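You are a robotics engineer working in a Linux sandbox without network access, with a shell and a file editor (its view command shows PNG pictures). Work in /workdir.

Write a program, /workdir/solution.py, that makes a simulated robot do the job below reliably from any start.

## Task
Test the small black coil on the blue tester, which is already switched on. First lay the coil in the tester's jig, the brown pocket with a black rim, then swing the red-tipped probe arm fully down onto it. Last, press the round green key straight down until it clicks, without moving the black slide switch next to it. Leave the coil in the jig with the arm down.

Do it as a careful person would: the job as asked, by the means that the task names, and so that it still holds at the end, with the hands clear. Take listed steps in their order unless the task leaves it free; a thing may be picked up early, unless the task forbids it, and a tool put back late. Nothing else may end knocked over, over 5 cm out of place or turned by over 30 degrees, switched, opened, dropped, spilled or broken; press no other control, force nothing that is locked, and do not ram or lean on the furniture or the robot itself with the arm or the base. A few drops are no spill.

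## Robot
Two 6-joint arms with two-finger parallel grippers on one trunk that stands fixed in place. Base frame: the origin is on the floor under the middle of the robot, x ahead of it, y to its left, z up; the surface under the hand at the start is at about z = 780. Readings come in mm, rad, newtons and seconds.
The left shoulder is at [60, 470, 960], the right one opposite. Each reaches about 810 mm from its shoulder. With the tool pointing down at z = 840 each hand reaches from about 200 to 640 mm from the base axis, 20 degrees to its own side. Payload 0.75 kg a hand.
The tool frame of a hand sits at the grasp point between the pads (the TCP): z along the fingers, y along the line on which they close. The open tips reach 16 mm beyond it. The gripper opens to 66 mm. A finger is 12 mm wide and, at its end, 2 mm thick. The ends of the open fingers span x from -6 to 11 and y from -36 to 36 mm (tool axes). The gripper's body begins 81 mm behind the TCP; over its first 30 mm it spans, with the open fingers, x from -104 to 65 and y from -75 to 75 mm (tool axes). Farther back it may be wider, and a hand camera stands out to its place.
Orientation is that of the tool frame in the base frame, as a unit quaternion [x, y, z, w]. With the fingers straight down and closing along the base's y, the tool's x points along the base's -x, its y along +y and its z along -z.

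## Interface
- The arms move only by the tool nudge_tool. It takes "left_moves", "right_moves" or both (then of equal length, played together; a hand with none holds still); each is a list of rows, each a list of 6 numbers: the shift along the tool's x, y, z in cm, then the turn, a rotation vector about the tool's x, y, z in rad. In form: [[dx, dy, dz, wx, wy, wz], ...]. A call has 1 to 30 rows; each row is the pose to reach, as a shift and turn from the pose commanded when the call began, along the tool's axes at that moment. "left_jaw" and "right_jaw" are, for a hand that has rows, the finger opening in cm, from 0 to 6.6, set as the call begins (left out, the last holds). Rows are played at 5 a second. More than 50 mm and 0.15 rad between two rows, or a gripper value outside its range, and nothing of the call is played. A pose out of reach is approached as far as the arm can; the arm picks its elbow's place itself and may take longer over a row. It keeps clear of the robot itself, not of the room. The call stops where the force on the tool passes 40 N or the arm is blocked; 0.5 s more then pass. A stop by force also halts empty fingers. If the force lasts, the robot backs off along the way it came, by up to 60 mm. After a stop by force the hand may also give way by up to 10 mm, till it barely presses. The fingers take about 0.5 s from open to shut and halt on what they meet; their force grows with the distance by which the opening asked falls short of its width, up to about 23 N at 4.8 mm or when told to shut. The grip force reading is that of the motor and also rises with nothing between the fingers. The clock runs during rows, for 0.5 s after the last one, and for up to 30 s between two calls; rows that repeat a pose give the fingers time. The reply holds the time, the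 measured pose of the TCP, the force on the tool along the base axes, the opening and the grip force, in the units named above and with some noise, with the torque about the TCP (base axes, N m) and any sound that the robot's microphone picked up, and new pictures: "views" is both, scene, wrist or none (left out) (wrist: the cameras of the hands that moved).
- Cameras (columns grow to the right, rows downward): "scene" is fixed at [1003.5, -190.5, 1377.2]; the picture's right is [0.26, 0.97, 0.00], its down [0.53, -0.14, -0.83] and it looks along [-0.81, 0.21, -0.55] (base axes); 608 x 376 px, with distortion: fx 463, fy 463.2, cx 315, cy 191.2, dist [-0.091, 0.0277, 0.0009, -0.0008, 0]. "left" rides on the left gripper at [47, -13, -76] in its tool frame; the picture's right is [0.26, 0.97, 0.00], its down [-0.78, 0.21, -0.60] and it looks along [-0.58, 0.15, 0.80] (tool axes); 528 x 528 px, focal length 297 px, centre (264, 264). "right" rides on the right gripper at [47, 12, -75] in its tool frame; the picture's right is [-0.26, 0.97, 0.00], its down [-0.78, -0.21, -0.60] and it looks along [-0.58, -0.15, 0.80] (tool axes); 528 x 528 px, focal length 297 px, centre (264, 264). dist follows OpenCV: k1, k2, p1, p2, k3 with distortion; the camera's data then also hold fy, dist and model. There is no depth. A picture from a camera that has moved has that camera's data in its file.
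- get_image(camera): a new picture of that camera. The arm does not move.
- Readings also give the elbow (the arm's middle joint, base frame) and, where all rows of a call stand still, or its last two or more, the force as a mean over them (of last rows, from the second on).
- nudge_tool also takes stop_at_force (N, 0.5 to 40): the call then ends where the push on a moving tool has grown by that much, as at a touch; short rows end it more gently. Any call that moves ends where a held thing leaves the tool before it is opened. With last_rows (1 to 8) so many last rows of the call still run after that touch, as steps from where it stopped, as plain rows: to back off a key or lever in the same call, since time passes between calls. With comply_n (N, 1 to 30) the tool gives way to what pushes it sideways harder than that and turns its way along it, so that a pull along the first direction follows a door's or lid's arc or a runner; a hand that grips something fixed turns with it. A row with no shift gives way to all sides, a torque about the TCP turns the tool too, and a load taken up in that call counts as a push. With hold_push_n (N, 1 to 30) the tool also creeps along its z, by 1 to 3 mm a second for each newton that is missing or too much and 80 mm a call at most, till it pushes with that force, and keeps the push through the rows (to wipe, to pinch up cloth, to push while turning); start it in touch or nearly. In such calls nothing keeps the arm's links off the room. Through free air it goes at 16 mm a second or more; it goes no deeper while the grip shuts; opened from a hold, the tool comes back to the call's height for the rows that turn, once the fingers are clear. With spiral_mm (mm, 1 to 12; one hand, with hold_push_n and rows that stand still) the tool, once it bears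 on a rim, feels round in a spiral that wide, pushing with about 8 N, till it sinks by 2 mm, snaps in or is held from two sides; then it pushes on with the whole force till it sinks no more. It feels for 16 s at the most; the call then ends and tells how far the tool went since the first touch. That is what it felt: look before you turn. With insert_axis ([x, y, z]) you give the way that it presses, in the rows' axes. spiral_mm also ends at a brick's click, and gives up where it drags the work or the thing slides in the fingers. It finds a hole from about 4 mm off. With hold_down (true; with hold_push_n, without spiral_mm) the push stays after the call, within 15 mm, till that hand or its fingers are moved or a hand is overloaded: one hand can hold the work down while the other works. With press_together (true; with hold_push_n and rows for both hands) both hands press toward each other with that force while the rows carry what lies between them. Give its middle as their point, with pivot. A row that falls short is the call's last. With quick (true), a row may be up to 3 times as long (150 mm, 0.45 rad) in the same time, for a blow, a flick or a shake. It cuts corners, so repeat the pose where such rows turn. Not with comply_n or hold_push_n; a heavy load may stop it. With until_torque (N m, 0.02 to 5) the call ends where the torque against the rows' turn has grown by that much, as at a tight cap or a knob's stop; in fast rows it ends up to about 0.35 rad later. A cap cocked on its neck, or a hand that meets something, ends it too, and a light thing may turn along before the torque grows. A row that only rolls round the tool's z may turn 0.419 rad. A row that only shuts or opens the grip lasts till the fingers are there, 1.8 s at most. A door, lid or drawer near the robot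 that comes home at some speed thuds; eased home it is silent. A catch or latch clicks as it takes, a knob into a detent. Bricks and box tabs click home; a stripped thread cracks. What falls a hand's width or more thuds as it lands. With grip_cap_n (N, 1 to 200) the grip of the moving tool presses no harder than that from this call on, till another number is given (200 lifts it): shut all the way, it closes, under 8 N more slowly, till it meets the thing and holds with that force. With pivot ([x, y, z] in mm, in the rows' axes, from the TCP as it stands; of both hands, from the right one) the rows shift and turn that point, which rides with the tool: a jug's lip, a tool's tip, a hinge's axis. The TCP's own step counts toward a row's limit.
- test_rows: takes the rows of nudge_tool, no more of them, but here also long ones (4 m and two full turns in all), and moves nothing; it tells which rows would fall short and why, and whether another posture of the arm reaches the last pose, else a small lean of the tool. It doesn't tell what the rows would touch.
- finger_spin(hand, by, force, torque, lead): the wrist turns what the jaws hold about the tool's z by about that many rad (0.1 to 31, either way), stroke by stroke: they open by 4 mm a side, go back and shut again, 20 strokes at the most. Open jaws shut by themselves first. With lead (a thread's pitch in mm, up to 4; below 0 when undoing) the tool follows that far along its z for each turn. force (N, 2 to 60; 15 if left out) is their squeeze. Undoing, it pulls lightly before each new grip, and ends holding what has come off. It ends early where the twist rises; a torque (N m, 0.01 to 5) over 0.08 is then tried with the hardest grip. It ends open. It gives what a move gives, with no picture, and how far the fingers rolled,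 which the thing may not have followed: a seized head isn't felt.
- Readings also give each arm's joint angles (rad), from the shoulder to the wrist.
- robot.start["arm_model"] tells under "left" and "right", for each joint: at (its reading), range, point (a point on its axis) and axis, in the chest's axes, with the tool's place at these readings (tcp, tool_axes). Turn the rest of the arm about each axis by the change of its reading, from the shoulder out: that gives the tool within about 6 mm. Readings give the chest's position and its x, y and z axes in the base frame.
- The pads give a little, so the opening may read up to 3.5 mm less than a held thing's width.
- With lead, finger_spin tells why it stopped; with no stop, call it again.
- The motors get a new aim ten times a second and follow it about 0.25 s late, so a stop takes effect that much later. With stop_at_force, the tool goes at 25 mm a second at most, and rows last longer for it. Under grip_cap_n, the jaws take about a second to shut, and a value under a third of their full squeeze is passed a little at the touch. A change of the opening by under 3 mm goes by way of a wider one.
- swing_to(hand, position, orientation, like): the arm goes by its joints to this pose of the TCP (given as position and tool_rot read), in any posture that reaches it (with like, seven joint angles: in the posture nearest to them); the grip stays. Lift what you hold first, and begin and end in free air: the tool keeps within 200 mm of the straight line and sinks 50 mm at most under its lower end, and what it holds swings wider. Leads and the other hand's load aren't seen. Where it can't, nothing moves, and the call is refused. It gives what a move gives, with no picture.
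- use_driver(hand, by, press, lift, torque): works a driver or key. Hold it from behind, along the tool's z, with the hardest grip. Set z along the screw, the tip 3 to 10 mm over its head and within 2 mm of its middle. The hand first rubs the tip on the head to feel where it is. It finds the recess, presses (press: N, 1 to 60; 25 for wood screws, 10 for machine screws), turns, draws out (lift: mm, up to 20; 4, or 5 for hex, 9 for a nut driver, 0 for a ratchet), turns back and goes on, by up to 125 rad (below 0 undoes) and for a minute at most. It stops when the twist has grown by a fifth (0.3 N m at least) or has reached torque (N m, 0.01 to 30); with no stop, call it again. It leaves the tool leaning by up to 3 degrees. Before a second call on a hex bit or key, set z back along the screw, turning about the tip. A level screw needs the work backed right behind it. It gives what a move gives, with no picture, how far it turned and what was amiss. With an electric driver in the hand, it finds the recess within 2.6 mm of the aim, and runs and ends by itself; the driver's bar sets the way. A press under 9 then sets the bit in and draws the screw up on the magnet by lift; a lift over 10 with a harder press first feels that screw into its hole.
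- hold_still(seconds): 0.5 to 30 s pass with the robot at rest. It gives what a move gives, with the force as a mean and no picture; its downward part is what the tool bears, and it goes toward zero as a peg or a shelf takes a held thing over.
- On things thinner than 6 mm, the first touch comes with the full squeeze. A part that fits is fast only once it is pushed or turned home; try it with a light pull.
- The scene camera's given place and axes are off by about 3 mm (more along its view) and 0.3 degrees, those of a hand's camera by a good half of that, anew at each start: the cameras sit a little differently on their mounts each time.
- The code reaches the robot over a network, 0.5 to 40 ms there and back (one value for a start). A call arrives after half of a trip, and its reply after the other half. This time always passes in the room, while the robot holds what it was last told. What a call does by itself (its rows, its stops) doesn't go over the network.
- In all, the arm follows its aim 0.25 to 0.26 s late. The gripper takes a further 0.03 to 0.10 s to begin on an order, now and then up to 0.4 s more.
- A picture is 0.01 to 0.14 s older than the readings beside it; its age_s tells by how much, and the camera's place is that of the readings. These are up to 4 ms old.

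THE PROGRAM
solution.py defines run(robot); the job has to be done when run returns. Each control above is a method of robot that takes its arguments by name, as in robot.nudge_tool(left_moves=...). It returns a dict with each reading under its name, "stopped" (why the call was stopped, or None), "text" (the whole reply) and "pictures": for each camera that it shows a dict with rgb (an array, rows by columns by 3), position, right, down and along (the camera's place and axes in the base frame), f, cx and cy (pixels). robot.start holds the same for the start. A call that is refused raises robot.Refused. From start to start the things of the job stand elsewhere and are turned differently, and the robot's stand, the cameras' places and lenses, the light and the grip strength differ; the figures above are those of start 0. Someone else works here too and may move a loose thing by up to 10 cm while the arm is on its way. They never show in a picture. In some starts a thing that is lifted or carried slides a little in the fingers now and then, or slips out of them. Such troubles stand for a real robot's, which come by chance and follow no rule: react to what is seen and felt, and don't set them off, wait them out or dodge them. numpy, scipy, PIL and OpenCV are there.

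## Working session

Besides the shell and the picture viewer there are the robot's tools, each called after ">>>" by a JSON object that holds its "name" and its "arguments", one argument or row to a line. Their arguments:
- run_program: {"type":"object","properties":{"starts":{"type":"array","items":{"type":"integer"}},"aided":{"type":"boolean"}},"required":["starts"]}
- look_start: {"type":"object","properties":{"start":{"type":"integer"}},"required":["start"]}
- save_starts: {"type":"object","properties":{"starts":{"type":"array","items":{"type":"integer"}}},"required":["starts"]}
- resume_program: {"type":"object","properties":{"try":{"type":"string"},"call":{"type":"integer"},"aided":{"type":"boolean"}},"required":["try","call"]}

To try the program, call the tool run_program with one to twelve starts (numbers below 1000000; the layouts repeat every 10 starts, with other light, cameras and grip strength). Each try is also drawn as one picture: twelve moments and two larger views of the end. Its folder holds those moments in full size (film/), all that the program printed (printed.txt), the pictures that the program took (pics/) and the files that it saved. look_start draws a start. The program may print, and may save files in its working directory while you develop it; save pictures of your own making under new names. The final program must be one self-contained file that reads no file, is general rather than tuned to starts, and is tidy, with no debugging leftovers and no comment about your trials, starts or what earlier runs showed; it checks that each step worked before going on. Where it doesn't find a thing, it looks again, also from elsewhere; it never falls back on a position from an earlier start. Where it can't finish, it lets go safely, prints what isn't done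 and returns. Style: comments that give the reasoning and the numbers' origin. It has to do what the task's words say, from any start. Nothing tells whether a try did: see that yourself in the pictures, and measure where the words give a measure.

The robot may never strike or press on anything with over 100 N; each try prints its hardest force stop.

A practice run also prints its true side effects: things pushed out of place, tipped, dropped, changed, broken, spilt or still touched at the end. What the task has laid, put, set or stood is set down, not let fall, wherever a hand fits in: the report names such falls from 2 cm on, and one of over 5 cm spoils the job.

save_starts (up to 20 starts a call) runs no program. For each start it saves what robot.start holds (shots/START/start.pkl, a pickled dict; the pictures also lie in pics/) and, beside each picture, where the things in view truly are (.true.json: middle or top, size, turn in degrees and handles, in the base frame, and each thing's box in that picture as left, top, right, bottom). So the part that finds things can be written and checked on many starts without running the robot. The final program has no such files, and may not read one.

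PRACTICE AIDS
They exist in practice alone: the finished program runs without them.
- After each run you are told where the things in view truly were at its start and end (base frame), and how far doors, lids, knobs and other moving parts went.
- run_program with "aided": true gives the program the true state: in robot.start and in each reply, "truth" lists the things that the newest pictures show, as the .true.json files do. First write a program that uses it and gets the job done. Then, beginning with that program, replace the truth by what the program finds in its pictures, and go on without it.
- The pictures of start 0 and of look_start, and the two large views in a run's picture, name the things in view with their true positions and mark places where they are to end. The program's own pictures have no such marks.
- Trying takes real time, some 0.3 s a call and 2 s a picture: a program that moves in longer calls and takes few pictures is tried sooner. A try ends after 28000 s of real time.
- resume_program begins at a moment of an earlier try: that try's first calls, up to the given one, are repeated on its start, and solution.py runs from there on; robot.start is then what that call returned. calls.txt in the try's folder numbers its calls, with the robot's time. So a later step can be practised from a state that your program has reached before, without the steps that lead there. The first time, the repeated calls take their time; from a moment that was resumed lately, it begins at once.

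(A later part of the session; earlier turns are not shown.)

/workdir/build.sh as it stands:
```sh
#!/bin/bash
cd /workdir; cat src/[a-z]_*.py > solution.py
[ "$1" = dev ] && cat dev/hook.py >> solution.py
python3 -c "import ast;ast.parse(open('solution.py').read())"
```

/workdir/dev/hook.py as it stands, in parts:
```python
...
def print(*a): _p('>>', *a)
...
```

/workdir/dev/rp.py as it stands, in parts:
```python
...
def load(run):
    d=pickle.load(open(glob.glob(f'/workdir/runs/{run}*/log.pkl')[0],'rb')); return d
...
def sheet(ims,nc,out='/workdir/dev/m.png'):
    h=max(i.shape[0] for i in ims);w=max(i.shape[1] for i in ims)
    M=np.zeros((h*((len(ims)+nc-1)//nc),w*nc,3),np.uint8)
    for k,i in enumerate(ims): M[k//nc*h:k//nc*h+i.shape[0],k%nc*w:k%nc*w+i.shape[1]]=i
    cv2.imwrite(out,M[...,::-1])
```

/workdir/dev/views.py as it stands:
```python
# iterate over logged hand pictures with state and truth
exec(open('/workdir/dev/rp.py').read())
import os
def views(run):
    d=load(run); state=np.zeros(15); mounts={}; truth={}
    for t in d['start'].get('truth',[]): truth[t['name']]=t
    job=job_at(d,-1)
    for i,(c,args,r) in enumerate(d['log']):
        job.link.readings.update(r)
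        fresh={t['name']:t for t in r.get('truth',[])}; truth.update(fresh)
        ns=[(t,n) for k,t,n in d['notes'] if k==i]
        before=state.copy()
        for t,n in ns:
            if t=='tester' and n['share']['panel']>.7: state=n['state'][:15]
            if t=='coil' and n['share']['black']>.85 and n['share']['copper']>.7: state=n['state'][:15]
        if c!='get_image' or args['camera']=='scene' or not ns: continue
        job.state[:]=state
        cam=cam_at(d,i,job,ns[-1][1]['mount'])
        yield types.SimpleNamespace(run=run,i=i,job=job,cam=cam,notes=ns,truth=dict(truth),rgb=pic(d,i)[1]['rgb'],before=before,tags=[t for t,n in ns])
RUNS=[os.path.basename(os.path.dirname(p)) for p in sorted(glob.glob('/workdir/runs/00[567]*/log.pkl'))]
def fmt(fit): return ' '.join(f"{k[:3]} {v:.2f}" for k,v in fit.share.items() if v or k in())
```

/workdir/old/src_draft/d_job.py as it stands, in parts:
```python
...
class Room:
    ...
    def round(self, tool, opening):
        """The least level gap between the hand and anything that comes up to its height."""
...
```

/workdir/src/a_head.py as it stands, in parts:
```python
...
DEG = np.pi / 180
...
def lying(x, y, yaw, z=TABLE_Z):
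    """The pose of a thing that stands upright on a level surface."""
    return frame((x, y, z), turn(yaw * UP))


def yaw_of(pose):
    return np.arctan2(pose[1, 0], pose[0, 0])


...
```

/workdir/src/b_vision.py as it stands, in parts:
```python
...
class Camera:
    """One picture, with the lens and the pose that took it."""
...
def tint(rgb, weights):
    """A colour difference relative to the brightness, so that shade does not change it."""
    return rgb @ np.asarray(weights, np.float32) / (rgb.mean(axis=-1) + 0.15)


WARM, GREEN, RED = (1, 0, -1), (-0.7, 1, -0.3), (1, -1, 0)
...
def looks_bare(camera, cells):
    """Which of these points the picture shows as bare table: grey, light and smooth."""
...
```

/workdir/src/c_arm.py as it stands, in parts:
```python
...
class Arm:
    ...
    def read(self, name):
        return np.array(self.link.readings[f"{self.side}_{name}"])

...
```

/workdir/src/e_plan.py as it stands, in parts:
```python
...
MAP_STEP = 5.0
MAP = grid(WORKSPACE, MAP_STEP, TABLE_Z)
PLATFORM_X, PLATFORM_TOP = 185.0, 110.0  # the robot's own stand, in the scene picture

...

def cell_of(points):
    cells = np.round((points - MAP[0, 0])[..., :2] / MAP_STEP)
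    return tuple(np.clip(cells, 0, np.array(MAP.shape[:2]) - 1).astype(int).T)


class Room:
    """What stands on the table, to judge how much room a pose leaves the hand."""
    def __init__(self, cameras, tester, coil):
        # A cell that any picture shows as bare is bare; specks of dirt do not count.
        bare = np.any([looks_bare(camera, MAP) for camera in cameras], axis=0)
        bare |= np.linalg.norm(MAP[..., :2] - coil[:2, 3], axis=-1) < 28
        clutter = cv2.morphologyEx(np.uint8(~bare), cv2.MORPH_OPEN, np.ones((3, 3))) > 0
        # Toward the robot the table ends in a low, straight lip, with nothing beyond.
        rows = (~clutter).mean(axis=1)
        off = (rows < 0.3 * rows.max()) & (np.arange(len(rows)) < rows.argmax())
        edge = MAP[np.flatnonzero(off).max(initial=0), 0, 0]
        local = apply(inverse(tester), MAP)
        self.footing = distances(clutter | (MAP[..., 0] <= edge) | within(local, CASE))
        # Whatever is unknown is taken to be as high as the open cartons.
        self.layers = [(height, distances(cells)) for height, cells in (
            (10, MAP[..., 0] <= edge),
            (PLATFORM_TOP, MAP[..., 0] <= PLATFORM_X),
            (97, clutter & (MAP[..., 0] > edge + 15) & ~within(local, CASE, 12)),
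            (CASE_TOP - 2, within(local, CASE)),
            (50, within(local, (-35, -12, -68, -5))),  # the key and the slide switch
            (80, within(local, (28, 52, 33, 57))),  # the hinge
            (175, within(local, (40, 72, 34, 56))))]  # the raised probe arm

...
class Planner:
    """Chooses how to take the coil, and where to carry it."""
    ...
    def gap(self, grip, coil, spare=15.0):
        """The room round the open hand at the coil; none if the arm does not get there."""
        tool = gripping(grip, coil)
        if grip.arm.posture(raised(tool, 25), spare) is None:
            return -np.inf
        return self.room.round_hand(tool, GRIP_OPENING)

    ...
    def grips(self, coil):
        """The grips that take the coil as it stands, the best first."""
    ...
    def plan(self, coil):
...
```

View /workdir/dev/m.png

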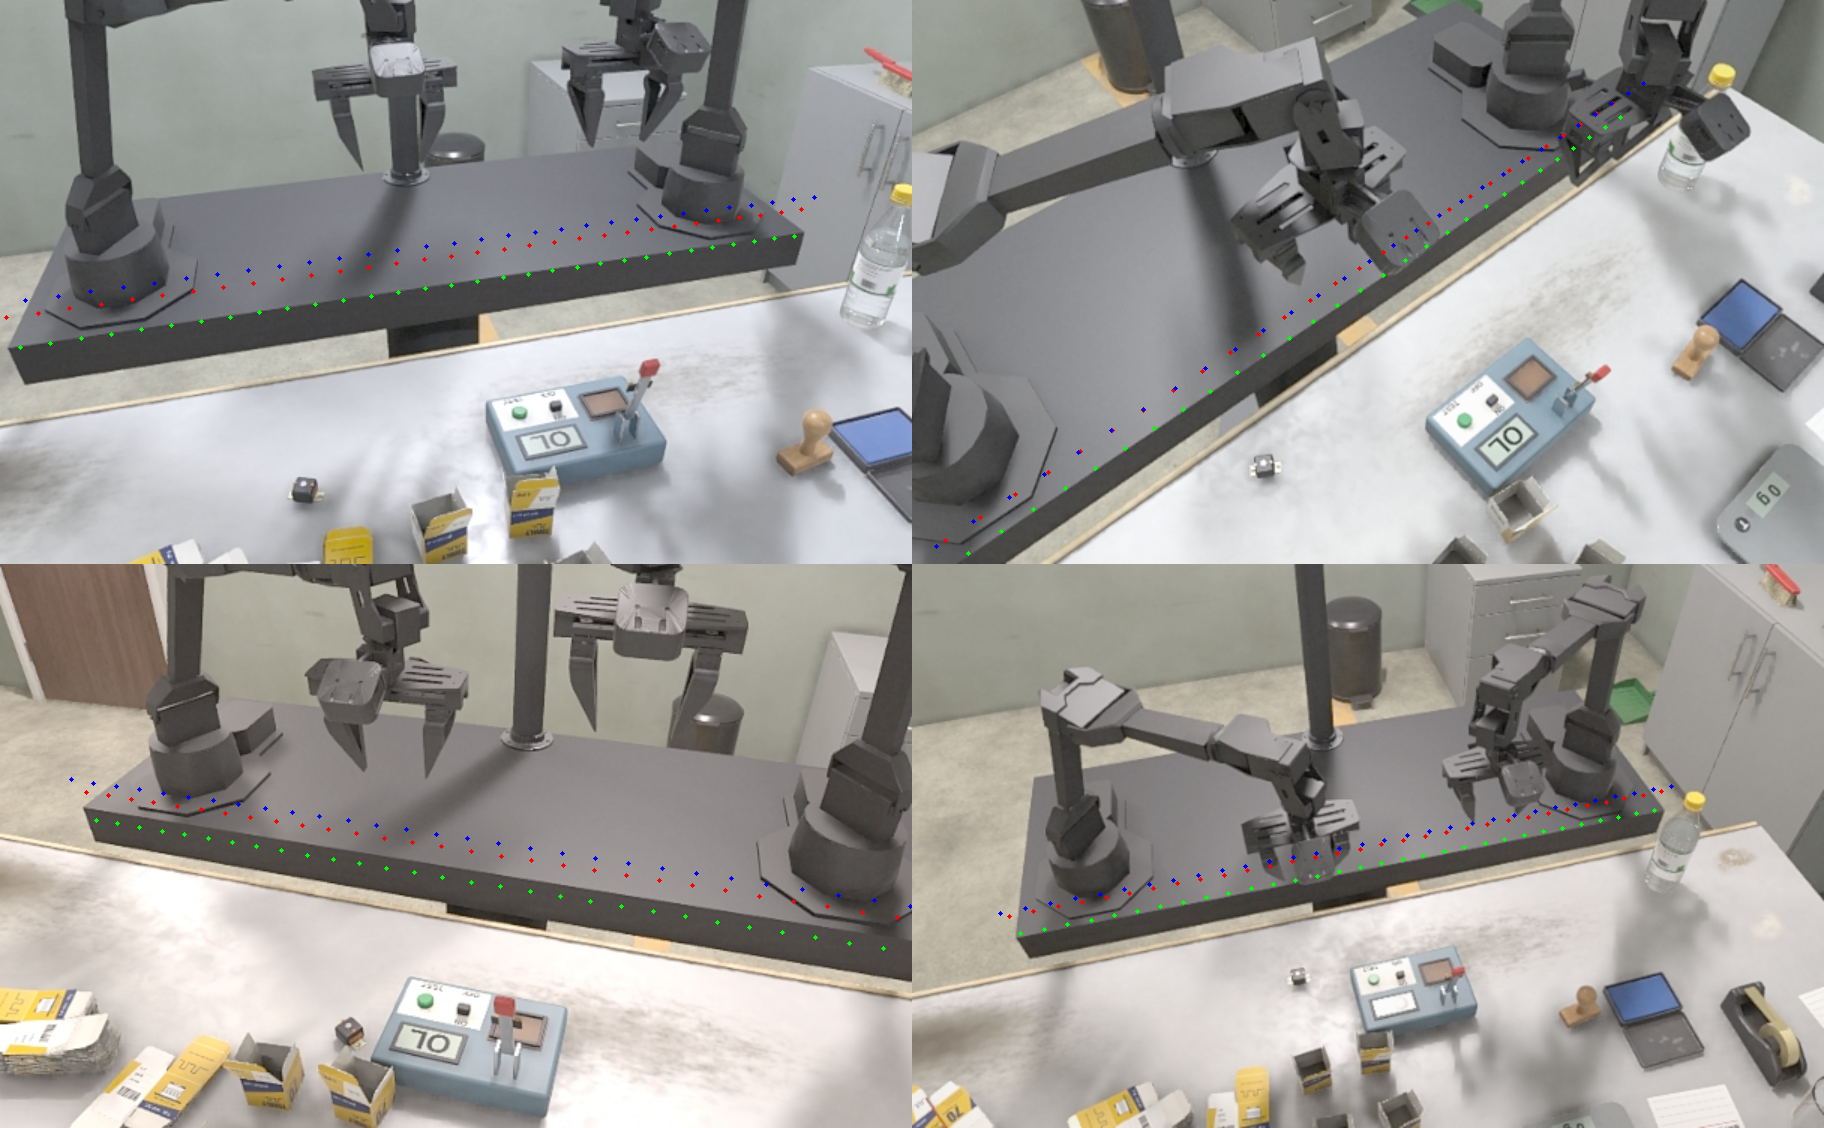

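```bash
cd /workdir && python3 - <<'EOF'
p='src/e_plan.py'; s=open(p).read()
s=s.replace("PLATFORM_X, PLATFORM_TOP = 185.0, 110.0  # the robot's own stand, in the scene picture","""# The robot's own platform ends at x = 160, 40 mm over the table; it keeps 20 mm off that.
PLATFORM_X, PLATFORM_TOP = 180.0, 60.0""")
open(p,'w').write(s)
EOF
./build.sh dev; python3 dev/t_room.py; cat > dev/t_bare.py <<'EOF'
exec(open('/workdir/dev/views.py').read())
def bare2(camera):
    light=cv2.medianBlur(np.log(camera.rgb.mean(axis=-1)+0.1).astype(np.float32),5)
    slope=maximum_filter(np.hypot(*np.gradient(cv2.GaussianBlur(light,(0,0),1.0))),5)
    return (camera.rgb.mean(-1)>.4)&(np.abs(tint(camera.rgb,WARM))<.2)&(slope<.07)
def bare1(camera):
    light = cv2.GaussianBlur(np.log(camera.rgb.mean(axis=-1) + 0.1), (0, 0), 1.0)
    slope = maximum_filter(np.hypot(*np.gradient(light)), 3)
    return (camera.rgb.mean(-1)>.4)&(np.abs(tint(camera.rgb,WARM))<.2)&(slope<.05)
ims=[]
for run,k in (('006_start0',0),('006_start0',1),('007_start8',1),('007_start3',0),('007_start5',1),('007_start7',0)):
    v=list(islice(views(run),k+1))[-1]
    im=v.rgb.copy(); a,b=bare1(v.cam),bare2(v.cam)
    im[~a&~b]=im[~a&~b]*.5+np.array([0,110,0]); im[~a&b]=(255,0,0); im[a&~b]=(0,0,255)
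    ims.append(im)
sheet(ims,3)
EOF
python3 dev/t_bare.py
```

```text
006_start0 [ 473. -244.] 68 right 180 0 22.0 [350.   0.] 73 False 0.3s gap 23.9844970703125
007_start1 [ 278. -116.] 38 left 270 20 22.0 [319.72  63.76] 90 True 0.0s gap 30.0
007_start2 [ 271. -202.] 59 right 180 0 22.0 [270. -80.] 44 False 0.5s gap 35.0
007_start3 [ 415. -135.] 30 right 180 0 22.0 [350.   0.] 72 False 0.3s gap 73.0
007_start4 [ 420. -211.] 53 right 180 0 22.0 [330. -20.] 72 False 0.4s gap 42.93798828125
007_start5 [423. -65.] 59 right 180 0 22.0 [310. -40.] 71 False 0.5s gap 10.953498840332031
007_start7 [ 286. -145.] 58 right 180 0 22.0 [290. -60.] 46 False 0.4s gap 30.0
007_start8 [ 405. -169.] 130 right 180 0 22.0 [310.  20.] 97 False 0.4s gap 25.0
007_start9 [ 339. -154.] 87 right 180 0 22.0 [310. -40.] 71 False 0.4s gap 75.0
```

View /workdir/dev/m.png

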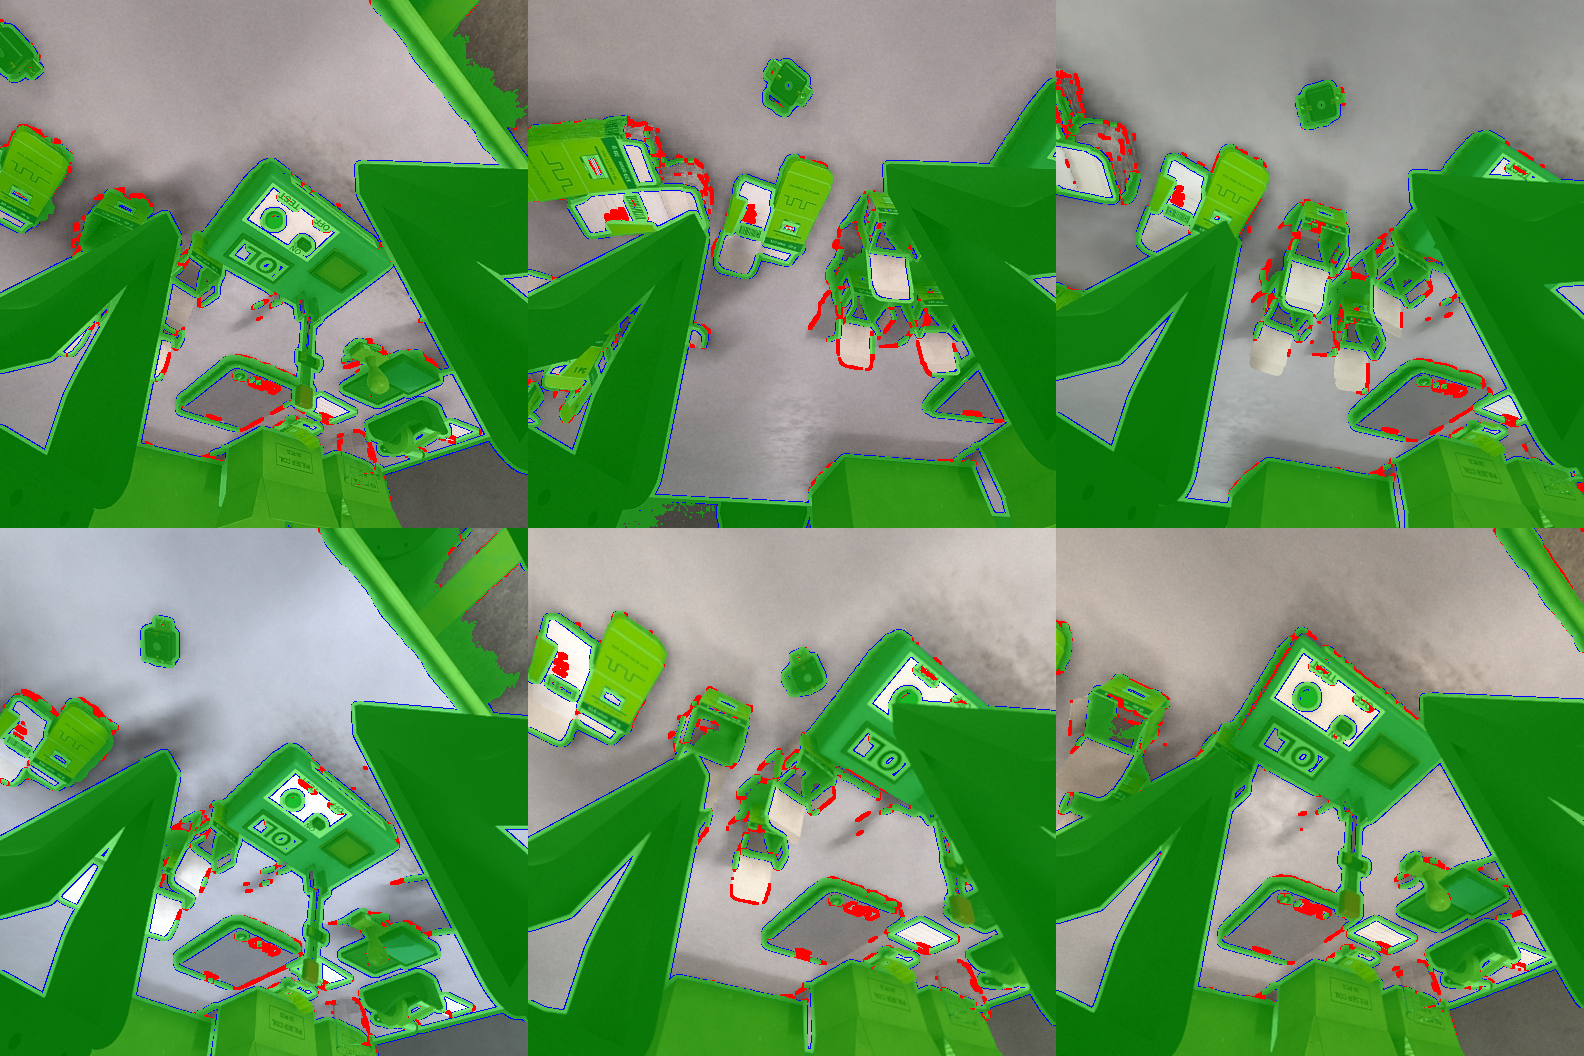

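```bash
cd /workdir && python3 - <<'EOF'
p='src/e_plan.py'; s=open(p).read()
a=s.index("        # A cell that any picture shows as bare is bare"); b=s.index("        # Toward the robot the table ends")
s=s[:a]+'''        # A cell that any picture shows as bare is bare. A white label is too small to
        # count as table, and a speck of dirt too small to count as a thing.
        at_coil = np.linalg.norm(MAP[..., :2] - coil[:2, 3], axis=-1) < 28
        bare = np.any([wider_than(looks_bare(camera, MAP) | at_coil, 25) for camera in cameras], axis=0)
        clutter = wider_than(~bare, 15)
'''+s[b:]
s=s.replace('''def cell_of(points):''','''def wider_than(cells, width):
    square = np.ones((round(width / MAP_STEP),) * 2)
    return cv2.morphologyEx(np.uint8(cells), cv2.MORPH_OPEN, square) > 0


def cell_of(points):''')
open(p,'w').write(s)
EOF
./build.sh dev; cat > dev/t_stress.py <<'EOF'
exec(open('/workdir/dev/views.py').read())
from multiprocessing import Pool
def work(run):
    vs=[]
    for v in views(run):
        vs.append(v.cam)
        if len(vs)==2: break
    job=v.job; E=job.estimate; n=[n for t,n in v.notes if t=='coil'][-1]; coil=lying(*n['obj'][:2,3],yaw_of(n['obj']))
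    cams=[Camera(load(run)['start']['pictures']['scene'])]+vs
    room=Room(cams,E.tester,coil); pl=Planner(room,E.tester,job.arms,job.placer)
    H=np.zeros(MAP.shape[:2])
    for h,g in sorted(room.layers,key=lambda l:l[0]): H[g==0]=h
    im=cv2.applyColorMap(np.uint8(H*1.4),cv2.COLORMAP_JET)[...,::-1].copy(); im[H==0]=200
    im=cv2.resize(im,None,fx=5,fy=5,interpolation=cv2.INTER_NEAREST)
    P=lambda q: tuple(int(5*c+2) for c in cell_of(q)[::-1])
    rng=np.random.default_rng(1); k=0; out=[]; T=[]
    while k<45:
        a=rng.uniform(0,2*np.pi); c=lying(*(coil[:2,3]+rng.uniform(50,100)*np.array([np.cos(a),np.sin(a)])),rng.uniform(-3.14,3.14))
        if room.footing[cell_of(c[:3,3])]<18: continue
        k+=1; t0=time.time()
        try:
            p=pl.plan(c); g=pl.gap(p.grip,c); col=(0,0,0) if p.height==22 else (255,128,0) if p.height==68 else (255,0,255)
            cv2.line(im,P(c[:3,3]),P(p.goal[:3,3]),col if not p.into_jig else (255,255,255),1); cv2.circle(im,P(c[:3,3]),3,col,-1)
            if g<3: cv2.circle(im,P(c[:3,3]),7,(255,255,0),1)
        except Setback as e:
            cv2.circle(im,P(c[:3,3]),6,(255,0,0),-1); out.append((c[:2,3].round(),round(yaw_of(c)/DEG),len(pl.grips(c)),room.footing[cell_of(c[:3,3])]))
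        T.append(time.time()-t0)
    im=np.ascontiguousarray(im[:480,230:-370]); cv2.putText(im,run,(5,20),0,.6,(0,0,0),2)
    print(run,'fail',out,'max t',round(max(T),1)); return im
with Pool(2) as p: sheet(p.map(work,RUNS[1:]),3)
EOF
OMP_NUM_THREADS=1 python3 dev/t_stress.py
```

```text
007_start2 fail [] max t 0.5
007_start3 fail [(array([ 503., -151.]), 105, 0, np.float32(20.0))] max t 0.4
007_start7 fail [] max t 0.5
007_start8 fail [(array([ 461., -212.]), 32, 0, np.float32(20.0)), (array([ 468., -166.]), -28, 0, np.float32(28.969)), (array([ 469., -118.]), -43, 0, np.float32(25.0))] max t 0.5
006_start0 fail [(array([ 535., -265.]), -28, 0, np.float32(30.0)), (array([ 527., -171.]), 66, 0, np.float32(24.984497)), (array([ 533., -316.]), -10, 0, np.float32(25.0)), (array([ 529., -257.]), -6, 1, np.float32(28.969)), (array([ 529., -287.]), 32, 0, np.float32(37.9535)), (array([ 508., -185.]), -66, 0, np.float32(28.969)), (array([ 541., -259.]), -74, 0, np.float32(25.0))] max t 0.3
007_start1 fail [] max t 0.5
007_start4 fail [(array([ 482., -232.]), -28, 0, np.float32(32.9535)), (array([ 483., -209.]), -28, 0, np.float32(25.0)), (array([ 475., -272.]), 112, 0, np.float32(31.968998)), (array([ 482., -213.]), -87, 0, np.float32(30.0)), (array([ 488., -227.]), -74, 0, np.float32(21.968998))] max t 0.6
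007_start5 fail [(array([486., -63.]), -28, 0, np.float32(26.968998)), (array([ 461., -124.]), 171, 0, np.float32(26.968998)), (array([465., -94.]), -71, 0, np.float32(20.0)), (array([486., -66.]), 126, 0, np.float32(26.968998)), (array([481., -53.]), 63, 0, np.float32(25.0)), (array([479., -49.]), -111, 0, np.float32(20.0)), (array([476., -57.]), 167, 0, np.float32(25.0))] max t 0.5
007_start9 fail [] max t 0.5
```

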